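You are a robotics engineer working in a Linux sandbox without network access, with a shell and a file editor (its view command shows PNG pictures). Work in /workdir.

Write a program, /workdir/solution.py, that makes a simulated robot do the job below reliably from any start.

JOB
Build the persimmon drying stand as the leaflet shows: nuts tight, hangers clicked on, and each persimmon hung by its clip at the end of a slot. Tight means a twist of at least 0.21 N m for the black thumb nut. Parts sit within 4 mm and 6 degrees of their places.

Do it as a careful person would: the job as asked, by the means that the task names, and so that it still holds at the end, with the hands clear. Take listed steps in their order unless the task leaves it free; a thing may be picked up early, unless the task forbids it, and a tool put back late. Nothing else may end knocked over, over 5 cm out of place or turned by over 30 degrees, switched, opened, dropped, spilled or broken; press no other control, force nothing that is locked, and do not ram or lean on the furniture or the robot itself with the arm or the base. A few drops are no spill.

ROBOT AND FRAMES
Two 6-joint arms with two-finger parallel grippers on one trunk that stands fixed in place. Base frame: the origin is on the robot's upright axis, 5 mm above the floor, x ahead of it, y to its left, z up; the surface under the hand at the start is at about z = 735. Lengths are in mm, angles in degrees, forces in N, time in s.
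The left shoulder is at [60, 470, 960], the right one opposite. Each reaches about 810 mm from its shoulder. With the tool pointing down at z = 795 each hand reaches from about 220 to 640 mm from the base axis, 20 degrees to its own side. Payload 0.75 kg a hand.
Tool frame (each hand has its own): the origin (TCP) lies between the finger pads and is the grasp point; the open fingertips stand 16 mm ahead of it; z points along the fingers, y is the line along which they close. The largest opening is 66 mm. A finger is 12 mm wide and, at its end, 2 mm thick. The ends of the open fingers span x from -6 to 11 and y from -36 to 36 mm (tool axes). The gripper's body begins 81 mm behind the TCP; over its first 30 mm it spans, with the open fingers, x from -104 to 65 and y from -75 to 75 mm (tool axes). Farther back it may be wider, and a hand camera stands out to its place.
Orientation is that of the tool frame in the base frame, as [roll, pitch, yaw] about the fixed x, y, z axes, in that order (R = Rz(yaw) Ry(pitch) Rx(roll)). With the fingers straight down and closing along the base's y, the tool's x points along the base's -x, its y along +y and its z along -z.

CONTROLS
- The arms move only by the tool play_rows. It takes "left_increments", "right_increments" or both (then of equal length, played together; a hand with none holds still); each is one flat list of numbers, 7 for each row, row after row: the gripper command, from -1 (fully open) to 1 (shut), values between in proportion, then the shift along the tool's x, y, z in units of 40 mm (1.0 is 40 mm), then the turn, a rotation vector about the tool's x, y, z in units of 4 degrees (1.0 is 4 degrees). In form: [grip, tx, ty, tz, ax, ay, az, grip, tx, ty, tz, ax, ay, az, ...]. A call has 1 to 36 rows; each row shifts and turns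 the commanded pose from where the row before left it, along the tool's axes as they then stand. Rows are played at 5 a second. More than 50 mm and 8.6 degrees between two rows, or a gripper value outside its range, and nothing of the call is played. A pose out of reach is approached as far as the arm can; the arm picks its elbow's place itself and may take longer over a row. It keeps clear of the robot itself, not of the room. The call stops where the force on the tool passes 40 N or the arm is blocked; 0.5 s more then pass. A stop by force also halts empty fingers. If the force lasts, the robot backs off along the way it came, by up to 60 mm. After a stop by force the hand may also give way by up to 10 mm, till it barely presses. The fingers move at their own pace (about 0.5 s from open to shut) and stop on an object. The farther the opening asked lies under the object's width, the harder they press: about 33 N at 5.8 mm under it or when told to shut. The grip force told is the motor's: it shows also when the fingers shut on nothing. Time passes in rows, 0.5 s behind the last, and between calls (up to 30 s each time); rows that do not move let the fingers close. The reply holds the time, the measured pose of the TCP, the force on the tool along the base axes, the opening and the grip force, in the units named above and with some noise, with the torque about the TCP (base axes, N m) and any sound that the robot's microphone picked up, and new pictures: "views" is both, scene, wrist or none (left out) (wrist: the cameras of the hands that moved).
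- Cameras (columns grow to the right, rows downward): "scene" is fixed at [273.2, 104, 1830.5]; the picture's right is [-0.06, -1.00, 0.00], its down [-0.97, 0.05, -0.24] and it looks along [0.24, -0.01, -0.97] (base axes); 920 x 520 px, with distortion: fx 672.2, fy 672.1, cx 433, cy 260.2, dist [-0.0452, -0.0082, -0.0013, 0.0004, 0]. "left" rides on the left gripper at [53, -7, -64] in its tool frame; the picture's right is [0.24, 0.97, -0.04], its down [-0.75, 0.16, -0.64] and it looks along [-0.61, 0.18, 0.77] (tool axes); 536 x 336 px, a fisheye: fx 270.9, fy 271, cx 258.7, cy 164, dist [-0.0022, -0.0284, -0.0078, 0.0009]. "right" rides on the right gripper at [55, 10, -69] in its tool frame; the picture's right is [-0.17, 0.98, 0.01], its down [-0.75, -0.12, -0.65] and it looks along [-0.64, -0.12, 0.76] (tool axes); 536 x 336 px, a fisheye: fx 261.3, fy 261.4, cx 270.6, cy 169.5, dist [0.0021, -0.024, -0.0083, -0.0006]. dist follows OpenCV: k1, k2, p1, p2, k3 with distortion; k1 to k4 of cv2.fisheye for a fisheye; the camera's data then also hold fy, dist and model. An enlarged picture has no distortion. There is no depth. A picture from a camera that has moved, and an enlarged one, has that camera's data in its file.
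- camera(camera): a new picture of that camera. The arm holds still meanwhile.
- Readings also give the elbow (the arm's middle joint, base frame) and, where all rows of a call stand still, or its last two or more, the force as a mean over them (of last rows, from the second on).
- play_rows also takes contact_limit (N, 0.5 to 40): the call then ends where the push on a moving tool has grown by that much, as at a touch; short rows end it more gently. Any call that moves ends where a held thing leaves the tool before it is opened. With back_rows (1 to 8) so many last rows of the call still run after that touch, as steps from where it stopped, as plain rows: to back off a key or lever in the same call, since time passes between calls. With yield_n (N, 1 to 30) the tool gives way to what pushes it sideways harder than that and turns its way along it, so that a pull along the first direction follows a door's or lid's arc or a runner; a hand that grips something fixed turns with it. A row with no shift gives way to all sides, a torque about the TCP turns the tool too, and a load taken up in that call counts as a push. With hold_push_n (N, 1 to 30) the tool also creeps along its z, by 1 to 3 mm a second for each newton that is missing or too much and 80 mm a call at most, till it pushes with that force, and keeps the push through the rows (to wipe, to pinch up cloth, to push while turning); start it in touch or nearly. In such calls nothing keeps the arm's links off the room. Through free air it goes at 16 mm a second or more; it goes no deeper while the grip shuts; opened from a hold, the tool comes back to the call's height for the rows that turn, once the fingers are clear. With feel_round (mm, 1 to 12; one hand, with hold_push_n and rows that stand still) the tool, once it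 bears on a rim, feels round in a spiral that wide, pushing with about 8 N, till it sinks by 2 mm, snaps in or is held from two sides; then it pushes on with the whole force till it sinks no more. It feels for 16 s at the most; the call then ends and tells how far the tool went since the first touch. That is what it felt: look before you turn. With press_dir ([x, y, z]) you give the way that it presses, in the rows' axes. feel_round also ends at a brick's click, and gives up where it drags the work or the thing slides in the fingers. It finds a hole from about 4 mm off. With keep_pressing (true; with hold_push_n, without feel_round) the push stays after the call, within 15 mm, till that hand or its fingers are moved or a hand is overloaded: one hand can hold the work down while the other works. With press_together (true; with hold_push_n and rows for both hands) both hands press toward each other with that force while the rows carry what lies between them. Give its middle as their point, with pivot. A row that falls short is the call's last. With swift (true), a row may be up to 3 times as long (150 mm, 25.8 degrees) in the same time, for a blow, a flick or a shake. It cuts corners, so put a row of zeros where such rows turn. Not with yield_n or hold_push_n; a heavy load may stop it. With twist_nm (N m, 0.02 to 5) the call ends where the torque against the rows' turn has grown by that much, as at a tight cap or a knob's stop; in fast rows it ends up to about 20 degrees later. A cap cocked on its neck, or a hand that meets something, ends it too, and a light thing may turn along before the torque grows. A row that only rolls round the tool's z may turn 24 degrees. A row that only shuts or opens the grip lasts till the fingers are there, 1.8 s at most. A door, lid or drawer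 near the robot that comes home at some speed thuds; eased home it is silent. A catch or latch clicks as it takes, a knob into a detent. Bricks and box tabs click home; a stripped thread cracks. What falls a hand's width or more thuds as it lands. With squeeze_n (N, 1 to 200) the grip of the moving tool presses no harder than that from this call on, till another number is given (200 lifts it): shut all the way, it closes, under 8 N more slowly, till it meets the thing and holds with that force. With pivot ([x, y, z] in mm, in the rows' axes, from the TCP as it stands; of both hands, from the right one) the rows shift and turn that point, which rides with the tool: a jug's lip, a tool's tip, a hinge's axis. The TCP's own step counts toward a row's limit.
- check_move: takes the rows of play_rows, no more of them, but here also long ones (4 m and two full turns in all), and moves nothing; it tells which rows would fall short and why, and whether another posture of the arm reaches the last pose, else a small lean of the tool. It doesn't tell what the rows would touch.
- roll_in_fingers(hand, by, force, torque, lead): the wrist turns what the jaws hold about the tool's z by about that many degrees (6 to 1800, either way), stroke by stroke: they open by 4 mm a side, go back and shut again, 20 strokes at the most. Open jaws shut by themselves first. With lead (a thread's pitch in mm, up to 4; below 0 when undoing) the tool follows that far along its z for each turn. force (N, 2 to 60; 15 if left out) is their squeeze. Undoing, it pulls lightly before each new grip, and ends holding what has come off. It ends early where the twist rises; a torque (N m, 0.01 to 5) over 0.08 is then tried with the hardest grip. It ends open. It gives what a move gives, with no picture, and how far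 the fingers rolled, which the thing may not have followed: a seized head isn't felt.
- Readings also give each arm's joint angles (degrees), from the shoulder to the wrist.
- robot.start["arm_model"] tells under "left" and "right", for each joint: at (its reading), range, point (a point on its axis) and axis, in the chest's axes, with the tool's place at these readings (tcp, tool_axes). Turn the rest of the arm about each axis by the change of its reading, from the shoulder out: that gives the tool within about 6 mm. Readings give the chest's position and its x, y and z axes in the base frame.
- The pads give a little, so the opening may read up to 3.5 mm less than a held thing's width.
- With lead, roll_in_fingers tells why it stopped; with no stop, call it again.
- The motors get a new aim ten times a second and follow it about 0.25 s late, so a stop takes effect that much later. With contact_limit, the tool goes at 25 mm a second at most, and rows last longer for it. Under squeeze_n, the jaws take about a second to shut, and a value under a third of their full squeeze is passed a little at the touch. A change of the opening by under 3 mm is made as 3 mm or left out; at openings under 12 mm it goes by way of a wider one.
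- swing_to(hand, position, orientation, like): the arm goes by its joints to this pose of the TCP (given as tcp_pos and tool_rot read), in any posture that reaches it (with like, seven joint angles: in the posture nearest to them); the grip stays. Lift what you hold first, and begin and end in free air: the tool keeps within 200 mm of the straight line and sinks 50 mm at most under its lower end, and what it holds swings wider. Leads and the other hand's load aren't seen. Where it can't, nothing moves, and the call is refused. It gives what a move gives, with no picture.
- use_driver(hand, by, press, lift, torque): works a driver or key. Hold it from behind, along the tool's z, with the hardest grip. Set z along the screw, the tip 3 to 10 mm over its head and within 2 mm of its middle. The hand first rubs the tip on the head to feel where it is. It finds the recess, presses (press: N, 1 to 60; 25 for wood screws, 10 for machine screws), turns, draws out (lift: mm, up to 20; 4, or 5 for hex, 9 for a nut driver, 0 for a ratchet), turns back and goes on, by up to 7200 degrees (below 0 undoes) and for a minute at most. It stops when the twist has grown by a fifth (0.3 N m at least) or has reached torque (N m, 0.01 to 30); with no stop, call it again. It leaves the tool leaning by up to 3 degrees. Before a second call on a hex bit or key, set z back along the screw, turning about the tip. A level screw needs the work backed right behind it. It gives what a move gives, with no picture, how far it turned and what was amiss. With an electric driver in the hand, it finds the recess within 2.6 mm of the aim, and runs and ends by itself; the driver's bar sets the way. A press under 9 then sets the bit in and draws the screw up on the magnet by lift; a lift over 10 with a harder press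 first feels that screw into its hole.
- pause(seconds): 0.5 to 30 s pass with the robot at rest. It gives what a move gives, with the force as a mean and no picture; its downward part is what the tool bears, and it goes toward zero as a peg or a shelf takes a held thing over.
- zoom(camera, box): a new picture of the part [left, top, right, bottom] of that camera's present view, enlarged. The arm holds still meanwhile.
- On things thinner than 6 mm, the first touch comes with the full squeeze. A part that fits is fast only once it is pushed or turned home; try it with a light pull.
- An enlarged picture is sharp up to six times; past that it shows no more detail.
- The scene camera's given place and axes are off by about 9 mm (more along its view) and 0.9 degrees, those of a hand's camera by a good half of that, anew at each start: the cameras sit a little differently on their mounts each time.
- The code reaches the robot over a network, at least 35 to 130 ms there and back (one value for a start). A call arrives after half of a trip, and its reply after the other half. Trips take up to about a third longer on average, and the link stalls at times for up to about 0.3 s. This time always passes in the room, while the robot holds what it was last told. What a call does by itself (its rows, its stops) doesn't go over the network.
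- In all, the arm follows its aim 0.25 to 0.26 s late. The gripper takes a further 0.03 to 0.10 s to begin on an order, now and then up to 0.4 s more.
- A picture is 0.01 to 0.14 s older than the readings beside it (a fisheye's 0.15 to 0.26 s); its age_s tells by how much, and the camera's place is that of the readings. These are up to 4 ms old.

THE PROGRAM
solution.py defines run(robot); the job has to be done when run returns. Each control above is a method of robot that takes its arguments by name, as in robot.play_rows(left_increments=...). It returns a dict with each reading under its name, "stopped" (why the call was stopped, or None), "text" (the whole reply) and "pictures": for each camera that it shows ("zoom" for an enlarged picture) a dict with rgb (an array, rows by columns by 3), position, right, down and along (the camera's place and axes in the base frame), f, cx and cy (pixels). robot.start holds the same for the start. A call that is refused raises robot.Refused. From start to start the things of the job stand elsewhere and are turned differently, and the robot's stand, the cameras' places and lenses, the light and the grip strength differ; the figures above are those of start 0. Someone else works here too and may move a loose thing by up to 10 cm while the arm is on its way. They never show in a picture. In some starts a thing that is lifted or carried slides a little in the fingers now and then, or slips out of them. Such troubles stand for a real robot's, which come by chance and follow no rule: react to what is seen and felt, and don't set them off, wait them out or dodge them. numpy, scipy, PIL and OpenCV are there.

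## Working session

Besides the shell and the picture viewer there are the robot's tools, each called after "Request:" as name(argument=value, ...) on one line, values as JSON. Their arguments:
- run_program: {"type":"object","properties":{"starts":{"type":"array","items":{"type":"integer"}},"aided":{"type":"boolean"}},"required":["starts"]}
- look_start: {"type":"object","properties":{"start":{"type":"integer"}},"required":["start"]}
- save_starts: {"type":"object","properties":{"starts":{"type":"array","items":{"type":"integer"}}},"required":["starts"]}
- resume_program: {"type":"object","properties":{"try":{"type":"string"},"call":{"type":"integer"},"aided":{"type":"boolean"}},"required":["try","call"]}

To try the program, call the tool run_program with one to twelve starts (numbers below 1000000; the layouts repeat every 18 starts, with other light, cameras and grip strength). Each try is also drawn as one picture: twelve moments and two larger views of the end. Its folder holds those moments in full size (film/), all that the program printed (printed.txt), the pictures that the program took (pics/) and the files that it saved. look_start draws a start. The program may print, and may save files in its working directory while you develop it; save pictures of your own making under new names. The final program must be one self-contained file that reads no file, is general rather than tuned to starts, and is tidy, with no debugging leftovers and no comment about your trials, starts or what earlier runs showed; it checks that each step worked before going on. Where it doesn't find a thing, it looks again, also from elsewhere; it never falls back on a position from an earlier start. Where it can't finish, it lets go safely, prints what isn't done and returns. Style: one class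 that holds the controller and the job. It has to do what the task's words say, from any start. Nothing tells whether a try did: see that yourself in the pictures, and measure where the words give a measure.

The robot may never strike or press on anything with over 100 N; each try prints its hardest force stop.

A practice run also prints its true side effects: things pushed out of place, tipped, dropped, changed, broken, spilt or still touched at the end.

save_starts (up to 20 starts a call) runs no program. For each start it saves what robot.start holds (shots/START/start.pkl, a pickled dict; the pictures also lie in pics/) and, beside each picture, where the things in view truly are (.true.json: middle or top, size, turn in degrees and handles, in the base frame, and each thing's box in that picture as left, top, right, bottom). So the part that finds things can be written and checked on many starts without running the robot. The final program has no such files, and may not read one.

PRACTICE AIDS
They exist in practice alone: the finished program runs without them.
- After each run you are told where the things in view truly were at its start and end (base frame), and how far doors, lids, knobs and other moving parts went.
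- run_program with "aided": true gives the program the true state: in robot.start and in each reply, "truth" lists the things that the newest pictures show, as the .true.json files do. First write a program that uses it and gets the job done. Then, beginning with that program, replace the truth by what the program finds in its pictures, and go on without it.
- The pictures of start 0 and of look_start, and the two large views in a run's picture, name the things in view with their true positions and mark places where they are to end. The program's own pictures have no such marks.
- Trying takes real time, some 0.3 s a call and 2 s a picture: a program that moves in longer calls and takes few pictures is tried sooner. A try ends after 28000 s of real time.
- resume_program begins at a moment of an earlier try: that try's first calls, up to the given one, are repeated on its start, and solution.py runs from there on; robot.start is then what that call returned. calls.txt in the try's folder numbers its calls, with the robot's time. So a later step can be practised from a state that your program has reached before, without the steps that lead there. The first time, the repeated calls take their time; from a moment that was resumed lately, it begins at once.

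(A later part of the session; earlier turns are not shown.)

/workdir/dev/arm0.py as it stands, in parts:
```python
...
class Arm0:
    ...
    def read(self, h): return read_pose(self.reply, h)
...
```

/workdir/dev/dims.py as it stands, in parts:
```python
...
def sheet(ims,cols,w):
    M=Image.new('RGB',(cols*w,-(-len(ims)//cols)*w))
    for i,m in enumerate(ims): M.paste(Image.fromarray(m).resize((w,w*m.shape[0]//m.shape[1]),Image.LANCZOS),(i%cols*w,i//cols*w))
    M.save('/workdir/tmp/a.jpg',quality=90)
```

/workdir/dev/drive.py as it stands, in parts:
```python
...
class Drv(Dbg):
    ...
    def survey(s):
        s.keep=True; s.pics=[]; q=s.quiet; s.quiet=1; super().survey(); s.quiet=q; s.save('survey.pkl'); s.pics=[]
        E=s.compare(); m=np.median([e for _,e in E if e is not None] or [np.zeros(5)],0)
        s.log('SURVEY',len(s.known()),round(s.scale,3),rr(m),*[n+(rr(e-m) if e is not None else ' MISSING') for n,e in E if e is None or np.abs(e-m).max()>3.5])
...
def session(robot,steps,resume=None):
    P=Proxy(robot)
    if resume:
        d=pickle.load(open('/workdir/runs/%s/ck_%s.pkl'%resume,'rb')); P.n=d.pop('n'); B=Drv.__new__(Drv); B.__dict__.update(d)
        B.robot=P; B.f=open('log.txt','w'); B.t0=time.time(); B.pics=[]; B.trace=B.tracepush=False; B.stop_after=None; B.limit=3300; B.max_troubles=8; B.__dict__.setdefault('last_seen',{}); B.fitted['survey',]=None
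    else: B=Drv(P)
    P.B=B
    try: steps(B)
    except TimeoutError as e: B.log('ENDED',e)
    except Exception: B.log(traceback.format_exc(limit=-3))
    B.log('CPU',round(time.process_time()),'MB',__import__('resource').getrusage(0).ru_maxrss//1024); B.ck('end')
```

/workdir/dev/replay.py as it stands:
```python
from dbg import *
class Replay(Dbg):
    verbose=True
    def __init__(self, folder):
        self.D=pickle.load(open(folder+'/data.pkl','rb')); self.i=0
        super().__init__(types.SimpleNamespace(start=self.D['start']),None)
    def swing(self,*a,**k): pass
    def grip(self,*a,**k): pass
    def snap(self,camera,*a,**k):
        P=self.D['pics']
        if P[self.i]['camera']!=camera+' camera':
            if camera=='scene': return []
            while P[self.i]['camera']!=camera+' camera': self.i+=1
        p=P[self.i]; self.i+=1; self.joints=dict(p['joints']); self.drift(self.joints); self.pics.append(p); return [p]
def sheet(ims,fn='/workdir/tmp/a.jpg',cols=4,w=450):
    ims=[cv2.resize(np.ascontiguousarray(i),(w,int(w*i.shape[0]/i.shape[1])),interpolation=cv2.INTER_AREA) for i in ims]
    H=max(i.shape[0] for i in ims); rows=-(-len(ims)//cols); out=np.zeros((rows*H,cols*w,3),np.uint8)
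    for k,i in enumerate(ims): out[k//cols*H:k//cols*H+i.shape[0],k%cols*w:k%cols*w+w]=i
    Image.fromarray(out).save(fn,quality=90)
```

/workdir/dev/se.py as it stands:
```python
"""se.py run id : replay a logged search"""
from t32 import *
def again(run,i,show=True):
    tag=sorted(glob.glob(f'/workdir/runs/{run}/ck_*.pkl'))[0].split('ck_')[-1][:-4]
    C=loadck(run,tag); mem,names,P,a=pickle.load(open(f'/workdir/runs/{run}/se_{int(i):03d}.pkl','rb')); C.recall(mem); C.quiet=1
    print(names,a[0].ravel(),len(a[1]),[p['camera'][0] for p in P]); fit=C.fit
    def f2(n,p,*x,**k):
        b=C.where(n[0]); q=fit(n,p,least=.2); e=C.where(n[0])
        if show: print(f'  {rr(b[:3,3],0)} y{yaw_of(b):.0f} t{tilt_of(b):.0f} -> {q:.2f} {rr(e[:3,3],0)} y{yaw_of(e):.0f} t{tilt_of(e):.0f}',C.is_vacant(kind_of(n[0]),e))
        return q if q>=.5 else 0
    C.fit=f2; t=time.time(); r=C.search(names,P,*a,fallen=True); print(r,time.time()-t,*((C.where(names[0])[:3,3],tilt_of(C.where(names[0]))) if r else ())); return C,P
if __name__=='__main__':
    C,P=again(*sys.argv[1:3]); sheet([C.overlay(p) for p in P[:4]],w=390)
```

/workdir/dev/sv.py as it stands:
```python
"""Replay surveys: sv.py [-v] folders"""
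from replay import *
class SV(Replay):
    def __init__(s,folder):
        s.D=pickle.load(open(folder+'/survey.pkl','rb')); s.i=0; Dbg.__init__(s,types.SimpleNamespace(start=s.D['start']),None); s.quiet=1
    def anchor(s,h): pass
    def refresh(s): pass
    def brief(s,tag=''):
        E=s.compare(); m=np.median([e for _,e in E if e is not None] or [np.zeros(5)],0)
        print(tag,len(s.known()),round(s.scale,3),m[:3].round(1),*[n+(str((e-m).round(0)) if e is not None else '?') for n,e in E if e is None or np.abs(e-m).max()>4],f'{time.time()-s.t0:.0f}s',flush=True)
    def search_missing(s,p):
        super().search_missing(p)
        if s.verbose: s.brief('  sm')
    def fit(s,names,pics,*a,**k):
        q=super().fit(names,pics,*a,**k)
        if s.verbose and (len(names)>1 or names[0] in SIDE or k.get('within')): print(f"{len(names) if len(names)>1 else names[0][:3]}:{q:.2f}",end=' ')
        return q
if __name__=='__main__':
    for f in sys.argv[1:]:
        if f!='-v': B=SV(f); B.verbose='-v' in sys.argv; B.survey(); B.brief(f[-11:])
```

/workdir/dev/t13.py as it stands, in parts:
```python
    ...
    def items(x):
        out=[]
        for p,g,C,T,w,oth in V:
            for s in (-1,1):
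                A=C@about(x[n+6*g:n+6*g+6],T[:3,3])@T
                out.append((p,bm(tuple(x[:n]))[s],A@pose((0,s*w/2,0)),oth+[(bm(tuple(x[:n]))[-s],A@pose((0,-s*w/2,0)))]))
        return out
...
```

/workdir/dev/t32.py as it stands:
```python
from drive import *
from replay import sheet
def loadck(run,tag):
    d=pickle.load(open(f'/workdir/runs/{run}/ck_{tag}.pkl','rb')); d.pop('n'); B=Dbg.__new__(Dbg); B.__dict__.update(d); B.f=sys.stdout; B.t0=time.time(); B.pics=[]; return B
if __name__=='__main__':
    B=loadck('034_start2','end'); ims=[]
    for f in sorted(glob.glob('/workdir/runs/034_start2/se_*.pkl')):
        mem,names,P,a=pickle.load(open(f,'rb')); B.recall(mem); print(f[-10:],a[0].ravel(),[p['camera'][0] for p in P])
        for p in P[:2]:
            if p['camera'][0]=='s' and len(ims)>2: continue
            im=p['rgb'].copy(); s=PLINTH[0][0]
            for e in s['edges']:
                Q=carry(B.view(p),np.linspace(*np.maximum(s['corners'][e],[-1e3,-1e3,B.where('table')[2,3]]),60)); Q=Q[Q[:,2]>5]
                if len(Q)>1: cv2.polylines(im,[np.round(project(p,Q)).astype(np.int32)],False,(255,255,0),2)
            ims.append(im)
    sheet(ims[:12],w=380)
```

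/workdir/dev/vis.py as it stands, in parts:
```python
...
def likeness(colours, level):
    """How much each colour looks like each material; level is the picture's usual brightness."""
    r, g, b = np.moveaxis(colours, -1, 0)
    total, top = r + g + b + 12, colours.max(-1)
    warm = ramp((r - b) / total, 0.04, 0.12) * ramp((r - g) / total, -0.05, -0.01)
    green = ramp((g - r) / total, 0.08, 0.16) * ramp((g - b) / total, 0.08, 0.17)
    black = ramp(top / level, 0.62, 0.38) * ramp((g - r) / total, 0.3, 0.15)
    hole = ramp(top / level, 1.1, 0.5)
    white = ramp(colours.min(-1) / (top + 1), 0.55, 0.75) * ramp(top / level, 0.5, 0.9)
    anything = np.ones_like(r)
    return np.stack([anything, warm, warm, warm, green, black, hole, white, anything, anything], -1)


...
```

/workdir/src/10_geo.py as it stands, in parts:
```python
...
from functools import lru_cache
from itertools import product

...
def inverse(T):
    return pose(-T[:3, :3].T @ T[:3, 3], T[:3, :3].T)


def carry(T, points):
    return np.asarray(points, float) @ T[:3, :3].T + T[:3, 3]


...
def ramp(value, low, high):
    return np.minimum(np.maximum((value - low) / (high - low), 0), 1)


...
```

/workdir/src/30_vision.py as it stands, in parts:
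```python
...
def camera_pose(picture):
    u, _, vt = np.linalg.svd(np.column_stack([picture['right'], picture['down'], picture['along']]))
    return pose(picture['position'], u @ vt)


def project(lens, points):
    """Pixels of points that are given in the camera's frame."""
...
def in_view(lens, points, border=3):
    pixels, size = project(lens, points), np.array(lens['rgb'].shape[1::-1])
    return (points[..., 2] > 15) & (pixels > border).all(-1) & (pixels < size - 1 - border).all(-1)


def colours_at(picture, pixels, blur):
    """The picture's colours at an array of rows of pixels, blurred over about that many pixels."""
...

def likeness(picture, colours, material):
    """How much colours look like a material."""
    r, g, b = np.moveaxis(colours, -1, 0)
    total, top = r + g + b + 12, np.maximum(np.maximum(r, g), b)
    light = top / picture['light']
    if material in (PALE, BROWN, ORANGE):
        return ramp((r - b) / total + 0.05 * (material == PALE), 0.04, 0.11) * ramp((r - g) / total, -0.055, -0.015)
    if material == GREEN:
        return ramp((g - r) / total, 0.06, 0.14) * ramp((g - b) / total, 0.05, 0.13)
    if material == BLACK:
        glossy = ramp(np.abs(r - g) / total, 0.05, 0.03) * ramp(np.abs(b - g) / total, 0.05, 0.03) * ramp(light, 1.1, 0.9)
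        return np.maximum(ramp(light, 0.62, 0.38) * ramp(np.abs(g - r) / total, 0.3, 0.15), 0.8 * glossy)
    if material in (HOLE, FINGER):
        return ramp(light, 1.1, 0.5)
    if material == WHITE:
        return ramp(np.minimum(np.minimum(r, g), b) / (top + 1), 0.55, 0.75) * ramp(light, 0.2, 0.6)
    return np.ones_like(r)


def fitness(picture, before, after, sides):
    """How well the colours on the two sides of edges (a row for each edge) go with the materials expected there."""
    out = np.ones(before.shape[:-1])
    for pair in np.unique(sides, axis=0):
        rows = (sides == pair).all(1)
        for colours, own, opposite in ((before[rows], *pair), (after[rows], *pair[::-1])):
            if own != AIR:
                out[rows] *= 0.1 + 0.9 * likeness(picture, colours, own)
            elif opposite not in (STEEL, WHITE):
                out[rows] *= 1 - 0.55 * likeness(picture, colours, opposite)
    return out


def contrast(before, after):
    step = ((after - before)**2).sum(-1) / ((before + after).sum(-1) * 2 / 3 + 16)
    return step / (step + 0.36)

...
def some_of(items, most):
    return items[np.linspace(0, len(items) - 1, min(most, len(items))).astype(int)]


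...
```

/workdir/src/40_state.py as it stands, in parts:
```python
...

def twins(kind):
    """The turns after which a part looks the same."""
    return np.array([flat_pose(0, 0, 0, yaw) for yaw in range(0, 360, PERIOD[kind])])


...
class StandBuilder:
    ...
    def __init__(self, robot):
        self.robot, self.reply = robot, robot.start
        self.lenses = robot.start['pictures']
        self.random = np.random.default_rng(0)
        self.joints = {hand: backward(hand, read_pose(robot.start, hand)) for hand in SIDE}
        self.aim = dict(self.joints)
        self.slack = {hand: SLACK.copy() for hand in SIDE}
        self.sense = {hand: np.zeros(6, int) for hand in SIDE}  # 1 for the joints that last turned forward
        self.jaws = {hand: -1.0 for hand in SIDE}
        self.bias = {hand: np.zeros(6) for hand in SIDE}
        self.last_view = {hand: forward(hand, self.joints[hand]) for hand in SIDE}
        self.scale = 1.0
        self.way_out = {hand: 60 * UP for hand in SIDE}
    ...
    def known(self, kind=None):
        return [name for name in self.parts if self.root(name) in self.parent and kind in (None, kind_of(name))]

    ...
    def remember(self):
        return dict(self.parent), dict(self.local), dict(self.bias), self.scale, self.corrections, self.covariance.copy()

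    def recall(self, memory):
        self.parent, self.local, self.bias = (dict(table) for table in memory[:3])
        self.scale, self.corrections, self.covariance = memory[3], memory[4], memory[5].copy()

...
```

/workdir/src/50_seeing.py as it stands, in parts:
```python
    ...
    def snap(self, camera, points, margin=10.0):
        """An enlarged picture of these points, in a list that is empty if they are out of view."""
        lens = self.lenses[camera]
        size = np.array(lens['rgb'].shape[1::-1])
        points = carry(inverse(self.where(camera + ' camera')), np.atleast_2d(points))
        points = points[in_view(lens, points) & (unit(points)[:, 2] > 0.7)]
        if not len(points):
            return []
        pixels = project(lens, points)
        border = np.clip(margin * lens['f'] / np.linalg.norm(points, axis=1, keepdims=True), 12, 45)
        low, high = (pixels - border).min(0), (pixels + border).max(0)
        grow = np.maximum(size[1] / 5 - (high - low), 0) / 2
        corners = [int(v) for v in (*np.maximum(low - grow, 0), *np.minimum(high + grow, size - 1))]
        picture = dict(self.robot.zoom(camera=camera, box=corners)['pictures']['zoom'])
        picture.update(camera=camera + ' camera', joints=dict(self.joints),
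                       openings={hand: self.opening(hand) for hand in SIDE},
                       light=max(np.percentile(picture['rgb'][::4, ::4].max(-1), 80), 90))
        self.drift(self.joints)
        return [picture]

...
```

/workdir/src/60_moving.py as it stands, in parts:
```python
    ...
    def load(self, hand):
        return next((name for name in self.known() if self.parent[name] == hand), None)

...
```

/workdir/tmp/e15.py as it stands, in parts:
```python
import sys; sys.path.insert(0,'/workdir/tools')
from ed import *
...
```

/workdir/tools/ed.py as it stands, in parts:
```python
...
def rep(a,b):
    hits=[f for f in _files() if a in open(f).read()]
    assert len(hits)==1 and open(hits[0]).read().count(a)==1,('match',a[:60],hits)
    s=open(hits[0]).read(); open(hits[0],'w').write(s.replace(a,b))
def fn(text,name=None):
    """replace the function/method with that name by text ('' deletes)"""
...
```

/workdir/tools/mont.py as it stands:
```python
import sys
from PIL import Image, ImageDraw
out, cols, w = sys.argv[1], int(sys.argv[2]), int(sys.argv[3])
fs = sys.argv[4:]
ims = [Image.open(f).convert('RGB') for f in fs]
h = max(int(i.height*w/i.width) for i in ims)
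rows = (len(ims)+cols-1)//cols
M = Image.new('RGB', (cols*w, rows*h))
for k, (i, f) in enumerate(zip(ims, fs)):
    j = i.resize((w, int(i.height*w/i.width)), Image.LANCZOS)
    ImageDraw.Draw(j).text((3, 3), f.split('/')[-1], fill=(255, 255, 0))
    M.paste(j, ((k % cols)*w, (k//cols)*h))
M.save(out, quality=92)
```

View /workdir/tmp/a.png

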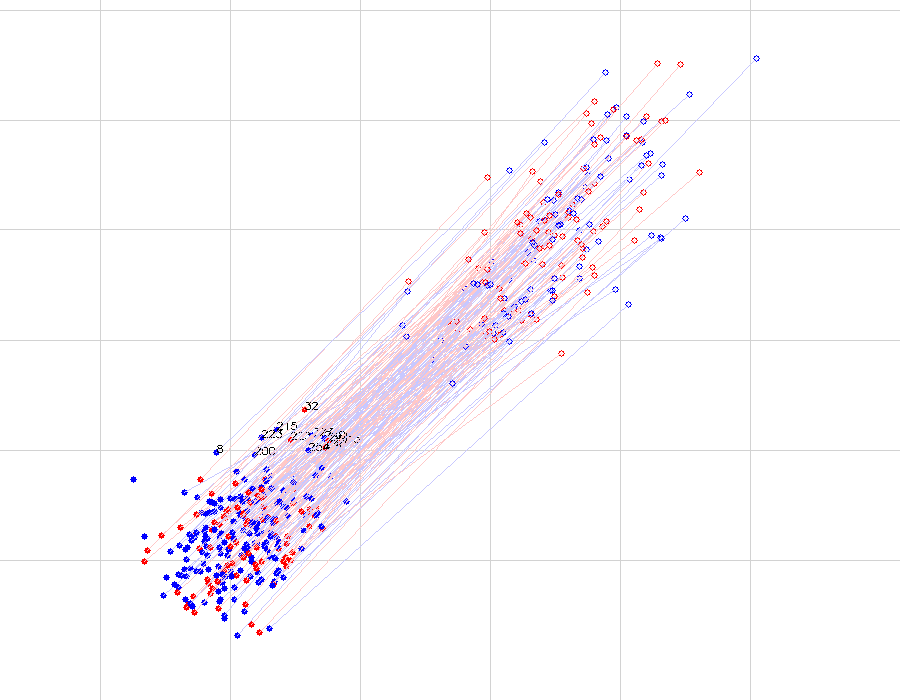

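```bash
cd /workdir/dev; cat >> t70.py <<'E'
sat=lambda t:max(abs(t[1]-t[0]),abs(t[1]-t[2]))
print('grey',[(k,c[0],round(float(sat(t)),3)) for k,c,t,h in sorted(rows,key=lambda r:sat(r[2]))[:12]])
print('green',[(k,c[0],round(float(t[1]-t[2]),3)) for k,c,t,h in sorted(rows,key=lambda r:r[2][2]-r[2][1])[:12]])
R=[r for r in rows if np.isfinite(r[3][0]) and r[1]!='left']
f=lambda r:(r[3][1]-r[3][2])-max(r[2][1]-r[2][2],.02)
print('near',[(r[0],r[1][0],round(float(f(r)),3)) for r in sorted(R,key=f)[:12]])
D=pickle.load(open('/workdir/runs/045_start40/survey.pkl','rb'))
for p in D['pics'][:40:2]:
    c=p['rgb'][::6,::6].reshape(-1,3).astype(float); c=c[(c.max(1)>40)&(c[:,1]>c[:,0]*1.1)]; t=np.median(c/(c.sum(1,keepdims=True)+12),0); print(p['camera'][0],f'{t[1]-t[0]:.2f},{t[1]-t[2]:.2f},{np.median(c.max(1)):.0f}',end=' | ')
E
python3 t70.py
```

```text
grey [('9', 'l', 0.034), ('209', 's', 0.034), ('247', 's', 0.037), ('9', 's', 0.047), ('204', 'r', 0.049), ('239', 'l', 0.052), ('10', 'r', 0.054), ('227', 'l', 0.057), ('36', 's', 0.06), ('224', 'r', 0.06), ('2', 'r', 0.061), ('245', 'r', 0.061)]
green [('32', 's', 0.137), ('215', 'l', 0.119), ('223', 'r', 0.113), ('223', 'l', 0.112), ('240', 'l', 0.11), ('223', 's', 0.11), ('241', 's', 0.109), ('215', 's', 0.106), ('240', 's', 0.102), ('254', 'l', 0.1), ('8', 'r', 0.098), ('200', 'r', 0.096)]
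near [('246', 'r', 0.13), ('240', 'r', 0.141), ('11', 'r', 0.153), ('225', 'r', 0.154), ('240', 's', 0.155), ('202', 's', 0.161), ('204', 'r', 0.163), ('246', 's', 0.164), ('235', 's', 0.166), ('250', 's', 0.168), ('17', 's', 0.168), ('225', 's', 0.172)]
s 0.17,0.10,119 | s 0.17,0.10,126 | s 0.17,0.10,120 | s 0.19,0.11,90 | l 0.16,0.09,118 | l 0.16,0.08,144 | l 0.16,0.09,137 | l 0.17,0.08,124 | l 0.17,0.09,107 | r 0.16,0.10,132 | r 0.15,0.09,150 | r 0.17,0.10,112 | r 0.16,0.09,146 | r 0.15,0.09,137 | s 0.15,0.09,151 | s 0.17,0.10,115 | s 0.19,0.11,89 | r 0.17,0.10,120 | r 0.17,0.10,119 | r 0.17,0.10,124 | 
```

```bash
cd /workdir; cat tools/ed.py; cat > tmp/e16.py <<'E'
import sys; sys.path.insert(0,'/workdir/tools')
from ed import *
rep('''def likeness(picture, colours, material):
    """How much colours look like a material."""
    r, g, b = np.moveaxis(colours, -1, 0)
    total, top = r + g + b + 12, np.maximum(np.maximum(r, g), b)
    light = top / picture['light']
    if material in (PALE, BROWN, ORANGE):
        return ramp((r - b) / total + 0.05 * (material == PALE), 0.04, 0.11) * ramp((r - g) / total, -0.055, -0.015)
    if material == GREEN:
        return ramp((g - r) / total, 0.06, 0.14) * ramp((g - b) / total, 0.05, 0.13)
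    if material == BLACK:
        glossy = ramp(np.abs(r - g) / total, 0.05, 0.03) * ramp(np.abs(b - g) / total, 0.05, 0.03) * ramp(light, 1.1, 0.9)
        return np.maximum(ramp(light, 0.62, 0.38) * ramp(np.abs(g - r) / total, 0.3, 0.15), 0.8 * glossy)
''','''def hue_of(colours):
    """By what share green outweighs red, and blue."""
    r, g, b = np.moveaxis(colours, -1, 0)
    return np.array([g - r, g - b]) / (r + g + b + 12)


def likeness(picture, colours, material):
    """How much colours look like a material, and not like the table."""
    (over_red, over_blue), top = hue_of(colours), colours.max(-1)
    light = top / picture['light']
    if material in (PALE, BROWN, ORANGE):
        return ramp(over_blue - over_red + 0.05 * (material == PALE), 0.04, 0.11) * ramp(over_red, 0.055, 0.015)
    if material == GREEN:
        return ramp(over_red, 0.06, 0.14) * ramp(over_blue - max(picture['table hue'][1], 0.02), 0.03, 0.11)
    if material == BLACK:
        grey = np.clip(0.8 * np.abs(picture['table hue']).max(), 0.01, 0.05)
        glossy = ramp(np.maximum(np.abs(over_red), np.abs(over_blue)), grey, 0.6 * grey) * ramp(light, 1.1, 0.9)
        return np.maximum(ramp(light, 0.62, 0.38) * ramp(np.abs(over_red), 0.3, 0.15), 0.8 * glossy)
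''')
rep("ramp(np.minimum(np.minimum(r, g), b) / (top + 1), 0.55, 0.75)","ramp(colours.min(-1) / (top + 1), 0.55, 0.75)")
rep('''def twins(kind):''','''def table_hue(picture):
    """The table's hue as a camera renders it."""
    points = carry(inverse(camera_pose(picture)), list(product(range(230, 681, 15), range(-520, 521, 15), [TABLE_HEIGHT])))
    colours = colours_at(picture, project(picture, points[in_view(picture, points)])[None], 2)[0]
    return np.median(hue_of(colours[colours.max(1) > 0.4 * np.percentile(colours.max(1), 80)]), axis=1)


def twins(kind):''')
rep('''        self.lenses = robot.start['pictures']
''','''        self.lenses = robot.start['pictures']
        self.hues = {camera: table_hue(picture) for camera, picture in self.lenses.items()}
''')
rep("picture.update(camera=camera + ' camera', joints=dict(self.joints),","picture.update(camera=camera + ' camera', joints=dict(self.joints), table=self.hues[camera],")
rep("max(picture['table hue'][1], 0.02)","max(picture['table'][1], 0.02)")
rep("np.abs(picture['table hue']).max()","np.abs(picture['table']).max()")
E
python3 tmp/e16.py
cd dev; python3 - <<'E'
s=open('replay.py').read()
s=s.replace("p=P[self.i]; self.i+=1;","p=P[self.i]; p['table']=self.hues[camera]; self.i+=1;"); open('replay.py','w').write(s)
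s=open('t32.py').read()
s=s.replace("B.pics=[]; return B","""B.pics=[]
    if 'hues' not in d: B.hues={c:table_hue(p) for c,p in pickle.load(open(f'/workdir/runs/{run}/survey.pkl','rb'))['start']['pictures'].items()} if 'lenses' not in d else {c:table_hue(p) for c,p in d['lenses'].items()}
    return B
def hued(B,P):
    for p in P: p['table']=B.hues[p['camera'].split()[0]]""")
open('t32.py','w').write(s)
s=open('se.py').read(); s=s.replace("C.recall(mem);","C.recall(mem); hued(C,P);"); open('se.py','w').write(s)
s=open('lk.py').read(); s=s.replace("C.recall(mem);","C.recall(mem); hued(C,P);"); open('lk.py','w').write(s)
s=open('drive.py').read(); s=s.replace("B.__dict__.setdefault('last_seen',{});","B.__dict__.setdefault('hues',{c:table_hue(p) for c,p in B.lenses.items()});"); open('drive.py','w').write(s)
E
ls ../runs | grep -E "start(32|9|8)$"; (python3 sv.py -v ../runs/045_start40 > /tmp/k1 2>&1 & python3 sv.py -v $(ls -d ../runs/*_start32 | tail -1) > /tmp/k2 2>&1; wait); cat /tmp/k1 /tmp/k2
```

```text
"""Tiny editing helpers for src/*.py"""
import glob,re
def _files(): return sorted(glob.glob('/workdir/src/*.py'))
def rep(a,b):
    hits=[f for f in _files() if a in open(f).read()]
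    assert len(hits)==1 and open(hits[0]).read().count(a)==1,('match',a[:60],hits)
    s=open(hits[0]).read(); open(hits[0],'w').write(s.replace(a,b))
def fn(text,name=None):
    """replace the function/method with that name by text ('' deletes)"""
    text=text.strip('\n'); name=name or re.search(r'def (\w+)',text).group(1); n=0
    for f in _files():
        L=open(f).read().split('\n')
        for i,l in enumerate(L):
            m=re.match(r'( {0,4})def %s\('%name,l)
            if m:
                ind=len(m.group(1)); j=i+1
                while j<len(L) and (not L[j].strip() or len(L[j])-len(L[j].lstrip())>ind): j+=1
                if text:
                    while not L[j-1].strip(): j-=1
                L[i:j]=text.split('\n') if text else ([] if j<len(L) else ['']); open(f,'w').write('\n'.join(L)); n+=1; break
    assert n==1,(name,n)
033_start8
033_start9
035_start8
035_start9
041_start8
Traceback (most recent call last):
  File "/workdir/dev/sv.py", line 20, in <module>
    if f!='-v': B=SV(f); B.verbose='-v' in sys.argv; B.survey(); B.brief(f[-11:])
                                                     ~~~~~~~~^^
  File "core.py", line 934, in survey
    self.search_missing(overview)
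    ~~~~~~~~~~~~~~~~~~~^^^^^^^^^^
  File "/workdir/dev/sv.py", line 12, in search_missing
    super().search_missing(p)
    ~~~~~~~~~~~~~~~~~~~~~~^^^
  File "core.py", line 956, in search_missing
    self.search(missing, pictures, guesses=seats)
    ~~~~~~~~~~~^^^^^^^^^^^^^^^^^^^^^^^^^^^^^^^^^^
  File "/workdir/dev/dbg.py", line 58, in search
    t=time.time(); r=super().search(names,pictures,*a,**k)
                     ~~~~~~~~~~~~~~^^^^^^^^^^^^^^^^^^^^^^^
  File "core.py", line 898, in search
    rate(self.candidates(kind, pictures, area, attitudes)[:3 + 2 * len(names) + len(attitudes)])
         ~~~~~~~~~~~~~~~^^^^^^^^^^^^^^^^^^^^^^^^^^^^^^^^^
  File "core.py", line 859, in candidates
    score += (seen * contrast(before, after)**3 * fitness(picture, before, after, marks['sides'][border])).sum(0)
                                                  ~~~~~~~^^^^^^^^^^^^^^^^^^^^^^^^^^^^^^^^^^^^^^^^^^^^^^^^
  File "core.py", line 380, in fitness
    out[rows] *= 0.1 + 0.9 * likeness(picture, colours, own)
                             ~~~~~~~~^^^^^^^^^^^^^^^^^^^^^^^
  File "core.py", line 370, in likeness
    return np.ones_like(r)
                        ^
NameError: name 'r' is not definedls: cannot access '../runs/*_start32': No such file or directory
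```

```bash
cd /workdir; cat > tmp/e17.py <<'E'
import sys; sys.path.insert(0,'/workdir/tools')
from ed import *
rep("return np.ones_like(r)","return np.ones_like(top)")
rep("""    (over_red, over_blue), top = hue_of(colours), colours.max(-1)
""","""    over_red, over_blue = hue_of(colours)
    top = np.maximum(np.maximum(colours[..., 0], colours[..., 1]), colours[..., 2])
""")
E
python3 tmp/e17.py; cd dev;  (python3 sv.py -v ../runs/045_start40 > /tmp/k1 2>&1 & python3 sv.py -v ../runs/041_start8 > /tmp/k2 2>&1; wait); cat /tmp/k1 /tmp/k2
```

```text
  sm 14 0.947 [-8.8 -4.2 -2.4] post 1? post 2? nut 1[-1.  2.  0.  8. -0.] 21s
lef:0.74 14:0.87 lef:0.71 14:0.87 14:0.89 14:0.77 14:0.86 14:0.84 14:0.74 14:0.81 rig:0.57 14:0.70 rig:0.64 14:0.70 14:0.70 14:0.83 14:0.70 14:0.66 14:0.75 14:0.66 14:0.77 16:0.75 sol:0.91 bea:0.85 per:0.83 per:0.88 per:0.86 per:0.82 per:0.84 per:0.84 blo:0.76 han:0.00 han:0.63 han:0.58 nut:0.80 nut:0.80   sm 16 0.95 [-11.7  -6.4  -2. ] 49s
045_start40 16 0.95 [-11.7  -6.4  -2. ] 49s
  sm 16 1.054 [-0.6 19.  -4.4] persimmon 1[-1.  9.  1.  0.  0.] persimmon 2[ 5. 12.  1.  0. -0.] persimmon 3[ 2. 11.  1.  0. -0.] persimmon 4[ 2. 17.  1.  0.  0.] persimmon 5[ 4. 16.  1.  0.  0.] persimmon 6[10. 15.  1.  0. -0.] post 1[ 0. -8.  1.  0.  0.] post 2[-1. -6.  1. -0.  0.] block[-1. -6. -1. -1.  0.] hanger 1[ -5. -10.  -1.  -1.  -0.] hanger 2[ -2. -10.  -1.  -1.  -0.] hanger 3[  1. -11.  -1.  -0.  -0.] nut 1[-6. -4. -1. -1. -0.] nut 2[-4. -2. -1.  3. -0.] 22s
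lef:0.72 16:0.86 lef:0.67 16:0.86 16:0.88 16:0.79 16:0.88 16:0.85 16:0.81 16:0.86 rig:0.67 16:0.79 rig:0.79 16:0.79 16:0.77 16:0.89 16:0.82 16:0.78 16:0.78 16:0.76 16:0.83 18:0.81 sol:0.89 bea:0.88 per:0.86 per:0.87 per:0.84 per:0.87 per:0.87 per:0.85 pos:0.84 pos:0.85 blo:0.91 han:0.65 han:0.67 han:0.65 nut:0.83 nut:0.82   sm 16 1.025 [-0.6 -0.5  0.2] 38s
/041_start8 16 1.025 [-0.6 -0.5  0.2] 38s
```

```bash
cd /workdir; W=170 tools/win 045_start38 225 290 | tail -50; echo; W=170 tools/win 045_start45 125 175
```

```text
|229 SWING right [0.0 0.5 -0.8 -0.4 0.5 0.3] 34
sole@46l,47r,48s:0.81 0 |229 look sole d[0.1 0.2 -0.0]0.1 e[-3.5 5.7 -1.4 0.7 0.1]
|243 settle 1 [1.1 -1.3 -0.8] [-0.5 -0.5 -0.4] 0.22
|249 settle 1 [-0.3 1.2 -3.5] [-0.5 0.0 -0.9] 0.3
|251 SWING right [-0.0 0.5 -1.3 0.0 1.0 -0.4] 4
|251 TOW left 11.49 top 757.32
|251 TOW right 24.74 top 757.32
|252     l [612.4 225.0 746.6] lag [-1.12 -2.52 -0.26 -0.74 0.13 -0.02] F [4 4 -3] o 0.0 
|252     r [567.4 -30.6 748.2] lag [0.70 -2.64 1.90 0.20 -0.63 0.39] F [15 10 1] o 0.0 
|253     l [591.0 216.6 747.9] lag [-0.96 -2.04 0.16 -0.70 0.41 -0.03] F [14 -2 -0] o 0.0 
|253     r [548.3 -39.7 748.2] lag [0.56 -2.29 1.42 0.54 -0.38 -0.12] F [17 12 1] o 0.0 
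|254     l [572.6 209.9 751.7] lag [-1.03 -1.73 0.66 -0.91 0.17 -0.33] F [14 -2 1] o 0.0 
|254     r [532.5 -47.1 749.3] lag [0.64 -2.16 1.52 0.34 -0.07 0.01] F [15 9 1] o 0.0 
|256     l [552.9 204.0 753.3] lag [-1.22 -0.82 0.27 -0.80 0.81 -0.51] F [13 -1 6] o 0.0 
|256     r [514.3 -54.5 751.0] lag [0.49 -1.62 1.29 0.44 0.06 -0.19] F [11 7 2] o 0.0 
|257     l [532.0 198.0 753.2] lag [-1.29 -0.24 0.47 -0.87 0.76 -0.66] F [12 -0 9] o 0.0 
|257     r [497.9 -62.4 751.9] lag [0.58 -1.00 1.12 0.25 0.62 0.33] F [13 9 5] o 0.0 
|258     l [510.2 192.1 752.0] lag [-1.24 0.18 0.60 -1.15 0.60 -0.85] F [11 1 14] o 0.0 
|258     r [480.8 -70.0 752.6] lag [0.61 -0.65 1.66 0.10 0.38 0.37] F [15 10 7] o 0.0 
|259     l [490.2 186.1 750.5] lag [-1.45 0.25 0.55 -0.97 0.83 -0.62] F [12 -1 10] o 0.0 
|259     r [463.9 -78.2 752.9] lag [0.58 0.04 1.53 0.25 0.79 0.32] F [13 10 10] o 0.0 
|260     l [469.0 178.8 749.3] lag [-1.35 0.10 0.60 -1.06 0.32 0.03] F [12 -0 11] o 0.0 
|260     r [445.4 -86.3 752.2] lag [0.52 0.16 1.21 0.17 0.87 0.38] F [10 7 8] o 0.0 
|262     l [450.2 172.0 749.6] lag [-1.48 0.02 0.81 -1.11 0.21 0.43] F [15 -2 6] o 0.0 
|262     r [429.0 -93.9 751.7] lag [0.41 -0.17 1.70 0.51 0.53 0.20] F [11 8 12] o 0.0 
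|263     l [429.7 164.4 749.1] lag [-1.44 -0.03 0.79 -1.13 0.22 0.57] F [13 -2 9] o 0.0 
|263     r [411.3 -101.9 750.9] lag [0.37 -0.37 1.94 0.44 -0.30 0.08] F [12 10 13] o 0.0 
|264     l [409.8 156.6 749.3] lag [-1.45 -0.04 0.85 -1.08 0.18 0.43] F [14 -4 8] o 0.0 
|264     r [393.9 -109.8 749.5] lag [0.32 -0.29 1.59 0.44 0.11 0.21] F [11 10 11] o 0.0 
|265     l [389.9 148.6 749.5] lag [-1.42 -0.13 1.04 -1.09 0.01 0.55] F [12 -4 3] o 0.0 
|265     r [376.5 -117.7 748.5] lag [0.33 -0.27 1.42 0.28 0.26 0.04] F [11 10 9] o 0.0 
|267     l [367.8 139.6 749.7] lag [-1.13 -0.04 0.88 -1.03 0.06 0.37] F [13 -4 11] o 0.0 
|267     r [358.3 -126.1 747.5] lag [0.41 -0.37 1.42 -0.16 -0.02 0.57] F [8 9 10] o 0.0 
|268     l [349.4 132.9 749.6] lag [-1.43 -0.18 1.08 -0.90 -0.10 0.17] F [12 -4 12] o 0.0 
|268     r [342.4 -132.7 747.3] lag [0.35 -0.63 1.93 -0.10 -0.36 0.46] F [11 10 9] o 0.0 
|269     l [347.6 133.3 748.5] lag [0.09 -0.09 -0.10 0.12 -0.11 0.03] F [-5 6 5] o 0.0 
|269     r [340.8 -133.9 746.9] lag [-0.02 -0.07 0.00 -0.09 -0.43 0.04] F [-6 -8 7] o 0.0 
|272     l [348.2 131.9 818.7] lag [-0.06 -2.54 -0.47 -0.02 0.19 -0.21] F [-1 0 -6] o 0.0 
|274     r [339.4 -134.7 816.1] lag [0.08 -2.91 -0.11 0.12 -0.24 0.32] F [-1 -0 -6] o 0.0 
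sole@49l,50r,51s:0.75 0 0 0 |274 look sole d[1.4 0.3 -0.1]0.3 e[-3.8 3.4 -1.1 0.2 0.0]
|274 TROUBLE lay_out the sole or the beam did not follow the fingers

p 5@34l:0.89 |139 look p 5 d[-0.1 0.6 0.1]0.1 e[4.5 -2.6 -0.4 0.0 0.1]
|142 settle 1 [-0.7 3.2 -5.2] [-0.2 0.2 -0.7] 0.27
|149 TROUBLE lay_out the fingers did not close on the p 5
|157 FIND p 5
|171 FOUND p 5 [412.6 321.1 738.5] 0.02 [4.6 -3.9 -0.6 0.0 0.0]
|171 GRASP p 1 left lean 10 w 16.05 [384 157 739]
```

```bash
cd /workdir/dev; cat > t71.py <<'E'
"""t71.py folder name: marks met after a replayed survey"""
from sv import *
import core,os
f=sys.argv[1]; B=SV(f); B.verbose=False; c='/workdir/tmp/sv_'+f[-11:].replace('/','')+'.pkl'
if os.path.exists(c): B.recall(pickle.load(open(c,'rb'))); B.pics=B.D['pics'][:27]; [p.update(table=B.hues[p['camera'].split()[0]]) for p in B.pics]
else: B.survey(); pickle.dump(B.remember(),open(c,'wb'))
def marks(name,P):
    rec=[]; last={}; o,m=core.outline,core.match_edges; mem=B.remember()
    def o2(p,*a,**k):
        r=o(p,*a,**k)
        if len(r['points'])>=12: rec.append((p,r))
        return r
    def m2(*a):
        r=m(*a); last.update(met=r[2],rec=list(rec)); rec.clear(); return r
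    core.outline,core.match_edges=o2,m2; q=B.fit([name],P,least=.05,within=3); core.outline,core.match_edges=o,m; B.recall(mem); ims=[]; k=0; txt=[]
    for p,r in last['rec']:
        met=last['met'][k:k+len(r['points'])]; k+=len(met); px=r['pixels']; c=(px.min(0)+px.max(0))/2; h=np.ptp(px,axis=0).max()*.55; s=150/h
        im=cv2.warpAffine(p['rgb'],np.array([[s,0,150-s*c[0]],[0,s,150-s*c[1]]]),(300,300))
        for (u,v),g,sd in zip((px-c)*s+150,met,r['sides']):
            if sd[0]!=sd[1]: cv2.circle(im,(int(u),int(v)),1,(255,int(255*g),0),-1)
        ims.append(im); b=r['sides'][:,0]!=r['sides'][:,1]; txt.append(f"{p['camera'][0]}{met[b].mean():.2f}")
    print(name,round(q,2),*txt); return ims
if __name__=='__main__':
    ims=[marks(n,B.pics) for n in B.known(sys.argv[2])]
    sheet([i for I in ims for i in some_of(np.array(I),5)],cols=5,w=300)
E
python3 t71.py ../runs/045_start40 hanger; grep -B3 -A1 "did not close" ../runs/045_start45/log.txt | cut -c1-150 | head; grep "GRASP persimmon 5" ../runs/045_start45/log.txt; awk '$2>139 && $2<150' ../runs/045_start45/calls.txt | cut -c1-150
```

```text
hanger 1 0.64 s0.72 s0.74 s0.73 s0.76 s0.81 l0.69 l0.48 r0.55 r0.51 r0.63 r0.59 r0.62 r0.57 r0.68
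hanger 2 0.62 s0.69 s0.71 s0.70 s0.72 s0.73 l0.68 l0.63 r0.62 r0.54 r0.59 r0.53 r0.69 r0.57 r0.47 r0.58
hanger 3 0.6 s0.67 s0.87 s0.66 s0.66 l0.41 r0.60 r0.52 r0.63 r0.62 r0.52 r0.56
[ 197   103] GRASP persimmon 5 left lean 15 w 16.05 [352 254 739]
persimmon 5@34l:0.89 [ 204   139] look persimmon 5 d[-0.1 0.6 0.1]0.1 e[4.5 -2.6 -0.4 0.0 0.1]
[ 206   142] settle 1 [-0.7 3.2 -5.2] [-0.2 0.2 -0.7] 0.27
[ 209   149] TROUBLE lay_out the fingers did not close on the persimmon 5
[ 209   149] CK trouble64 64
[ 197   103] GRASP persimmon 5 left lean 15 w 16.05 [352 254 739]
60 141.6 s play_rows
61 142.4 s play_rows
62 145.1 s play_rows
63 146.5 s play_rows
64 149.0 s play_rows
65 149.8 s swing_to
```

View /workdir/tmp/a.jpg

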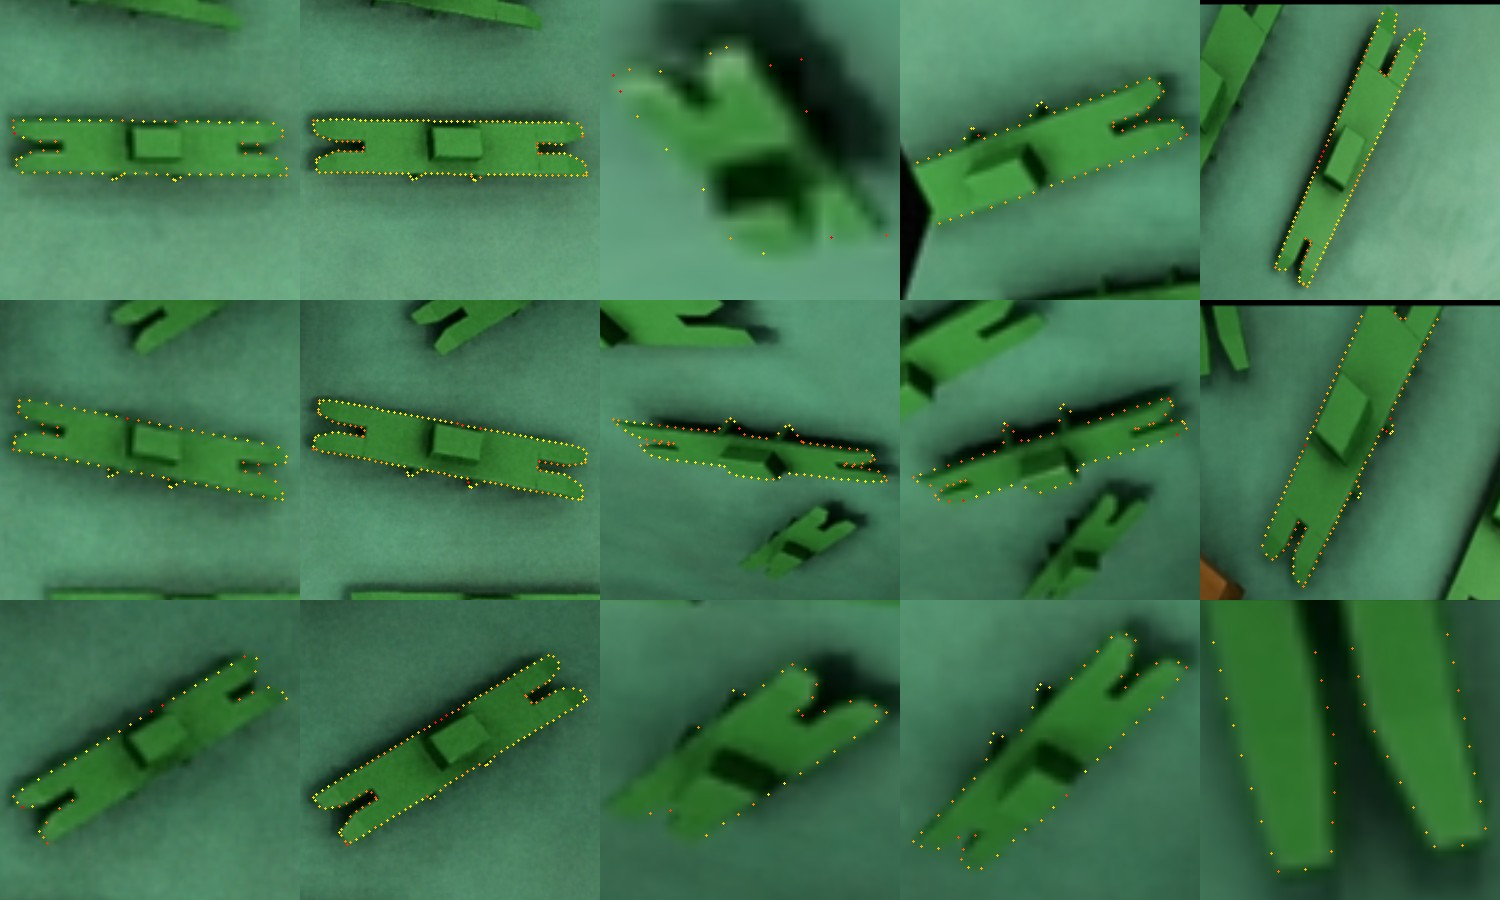

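```bash
cd /workdir; cat > tmp/e18.py <<'E'
import sys; sys.path.insert(0,'/workdir/tools')
from ed import *
fn('''
def fitness(picture, before, after, sides):
    """How well the colours on the two sides of edges (a row for each edge) go with the materials expected there."""
    out = np.ones(before.shape[:-1])
    for pair in np.unique(sides, axis=0):
        rows = (sides == pair).all(1)
        for (colours, own), (beyond, opposite) in permutations(zip((before[rows], after[rows]), pair)):
            if own != AIR:
                out[rows] *= 0.1 + 0.9 * likeness(picture, colours, own)
            elif opposite == GREEN:  # shadows on a greenish table are green too, but less so
                as_green = ramp(hue_of(beyond)[1] - hue_of(colours)[1], 0.12, 0.04)
                out[rows] *= 1 - 0.55 * as_green * likeness(picture, colours, opposite)
            elif opposite not in (STEEL, WHITE):
                out[rows] *= 1 - 0.55 * likeness(picture, colours, opposite)
    return out
''')
rep("from itertools import product","from itertools import permutations, product")
E
python3 tmp/e18.py; cd dev; python3 t71.py ../runs/045_start40 hanger; python3 t71.py ../runs/041_start8 hanger; python3 ../tools/mont.py ../tmp/b.jpg 3 400 $(ls ../runs/045_start45/pics/*_zoom.png | sed -n '35p;36p;43p')
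```

```text
hanger 1 0.7 s0.73 s0.78 s0.78 s0.80 s0.85 l0.73 l0.50 r0.62 r0.61 r0.73 r0.68 r0.72 r0.69 r0.76
hanger 2 0.68 s0.70 s0.74 s0.74 s0.75 s0.77 l0.73 l0.64 r0.65 r0.64 r0.70 r0.59 r0.79 r0.71 r0.57 r0.69
hanger 3 0.69 s0.72 s0.89 s0.76 s0.77 l0.41 r0.70 r0.67 r0.73 r0.72 r0.71 r0.75
hanger 1 0.67 s0.77 s0.76 s0.80 s0.82 l0.64 l0.67 r0.52 r0.62 r0.72 r0.59 r0.73 r0.71 r0.87 r0.47
hanger 2 0.7 s0.74 s0.73 s0.77 s0.77 s0.76 l0.65 l0.75 r0.62 r0.71 r0.71 r0.61 r0.74 r0.74 r0.75 r0.82
hanger 3 0.69 s0.73 s0.68 s0.75 s0.74 s0.71 l0.58 r0.72 r0.75 r0.73 r0.66 r0.75 r0.59 r0.64
```

```bash
cd /workdir; W=180 tools/win 045_start42 722 990 | grep -v -E "^\|[0-9]+ settle" | head -60; ls runs/045_start42/film
```

```text
|722 FOUND nut 1 [347.8 -185.3 755.6] 179.99 [0.8 0.7 0.1 -0.5 -0.0]
|722 GRASP nut 1 right lean 140 w 26.79 [348 -185 756]
nut 1@126r:0.63 0 |747 look nut 1 d[0.0 -0.2 0.0]0.2 e[0.9 0.4 0.4 -0.3 -0.0]
nut 1@127r:0.85 0 |755 look nut 1 d[0.3 0.1 -0.4]0.2 e[0.7 0.5 1.5 0.7 -0.2]
nut 1@128r:0.95 |762 look nut 1 d[0.0 -0.0 -0.1]0.2 e[0.1 -0.4 2.5 -1.8 0.4]
|768 TROUBLE start_nut the arm was stopped: stopped in row 1 (right hand): the force on the tool passed its limit at 42 N (the readings are from after the stop); the commanded pose
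|774 LOAD nut 1 True [-0.1 -0.0 0.3] tilt 90.5 [0.0 0.1 2.2 -3.5 0.5]
|774 FIND hanger 1
|782 FOUND hanger 1 [392.0 -376.4 740.8] 0.02 [2.0 -0.4 -0.0 -0.3 0.0]
nut 1@140r:0.96 |799 look nut 1 d[0.0 0.0 -0.2]0.3 e[0.2 0.4 3.3 -1.5 0.1]
nut 1@141l,142r,143s:0.74 0 |806 look nut 1 d[-0.4 -0.1 -0.8]2.4 e[0.4 -0.0 2.5 1.8 -0.4]
|806 GRASP nut 1 right lean 40 w 26.79 [482 -490 755]
nut 1@144r:0.65 0 |824 look nut 1 d[-0.3 0.7 -0.1]0.5 e[0.1 0.6 2.4 1.8 -0.3]
nut 1@145r:0.86 |832 look nut 1 d[-0.0 -0.0 -0.5]0.5 e[0.8 0.9 2.9 3.6 -0.7]
nut 1@146r:0.86 0 |845 look nut 1 d[-0.7 0.0 0.9]0.7 e[1.2 -0.2 2.9 -3.6 -2.4]
nut 1@147r,148s:0.76 0 |857 look nut 1 d[-0.1 0.2 0.2]2.1 e[0.5 -0.8 2.2 -1.2 0.5]
|857 GRASP nut 1 right lean 0 w 26.79 [603 -479 743]
nut 1@149r:0.57 0 |864 look nut 1 d[-0.3 -0.1 0.0]0.6 e[0.2 -0.9 2.2 -0.7 0.5]
nut 1@150r:0.81 0 |873 look nut 1 d[0.1 -0.0 0.2]0.3 e[-0.1 -0.5 3.0 -1.3 0.5]
nut 1@151r:0.90 0 0 beam@151r:0.87 |889 look nut 1 d[-0.1 0.1 0.1]0.3 e[-0.3 0.7 1.4 -0.7 0.5] beam d[-0.0 0.0 -0.0]0.0 e[0.7 0.8 0.9 0.2 0.2]
nut 1@152r,153l:0.92 post 1@152r,153l:0.88 beam@152r,153l:0.90 |891 look nut 1 d[-0.0 0.0 0.2]0.2 e[0.2 0.3 1.2 -1.3 0.2] post 1 d[0.0 0.0 0.0]0.0 e[0.9 0.6 1.4 -0.5 0.2] beam d[0.
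|895 creep 4 [0.3 0.3 1.0] 0.19
|898 push 4 1.71 [-2.7 0.2 -1.7]
h=7.35 h=7.31 |909 TROUBLE start_nut the nut 1 has not caught the thread
|918 LOAD nut 1 True [-0.1 -2.9 -1.5] tilt 3.21 [0.8 0.8 1.8 -5.6 0.2]
|942 SWING left [-0.0 0.6 -0.9 -0.2 0.1 0.2] 35
nut 1@168r:0.77 0 0 0 0 beam@168r:0.66 |942 look nut 1 d[-0.1 0.2 0.0]2.6 e[-0.2 0.7 1.3 -5.5 0.1] beam d[0.0 -0.0 0.0]0.0 e[-8.5 -7.6 -18.9 -0.7 0.0]
|945 SWING right [0.1 -1.1 -0.2 0.4 -0.2 -0.4] 4
nut 1@169r,170l:0.86 0 0 0 0 |945 look nut 1 d[0.4 -0.1 -0.1]1.6 e[0.2 0.9 1.7 -4.7 -2.3]
|945 TROUBLE start_nut the place for the nut 1 is not to be seen
|954 LOAD nut 1 True [1.2 1.4 -1.5] tilt 3.79 [0.0 1.6 2.0 -3.3 -0.2]
|974 SWING left [0.1 -0.6 1.2 0.4 -0.4 0.3] 37
nut 1@181r:0.86 0 0 0 0 beam@181r:0.66 |974 look nut 1 d[-0.2 -0.0 0.1]0.8 e[0.4 1.0 1.8 -2.9 -0.4] beam d[-0.0 -0.0 0.0]0.0 e[-5.2 -6.8 -10.8 -2.1 -4.9]
|977 SWING right [0.3 -1.1 -0.2 0.3 -0.3 -0.2] 4
nut 1@182r,183l:0.88 post 1@182r,183l:0.48 0 0 0 |977 look nut 1 d[-0.1 0.1 -0.1]0.6 e[1.1 0.8 2.0 -2.1 0.1] post 1 d[-0.0 -0.0 0.0]0.0 e[0.1 -4.1 -17.0 -36.9 -0.7]
|987 TROUBLE start_nut the arm was stopped: stopped in row 1 (right hand): the force on the tool passed its limit at 45 N (the readings are from after the stop); the commanded pose
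00_0s.png
01_44s.png
02_87s.png
03_129s.png
04_187s.png
05_254s.png
06_365s.png
07_452s.png
08_623s.png
09_778s.png
10_1014s.png
11_1116s.png
```

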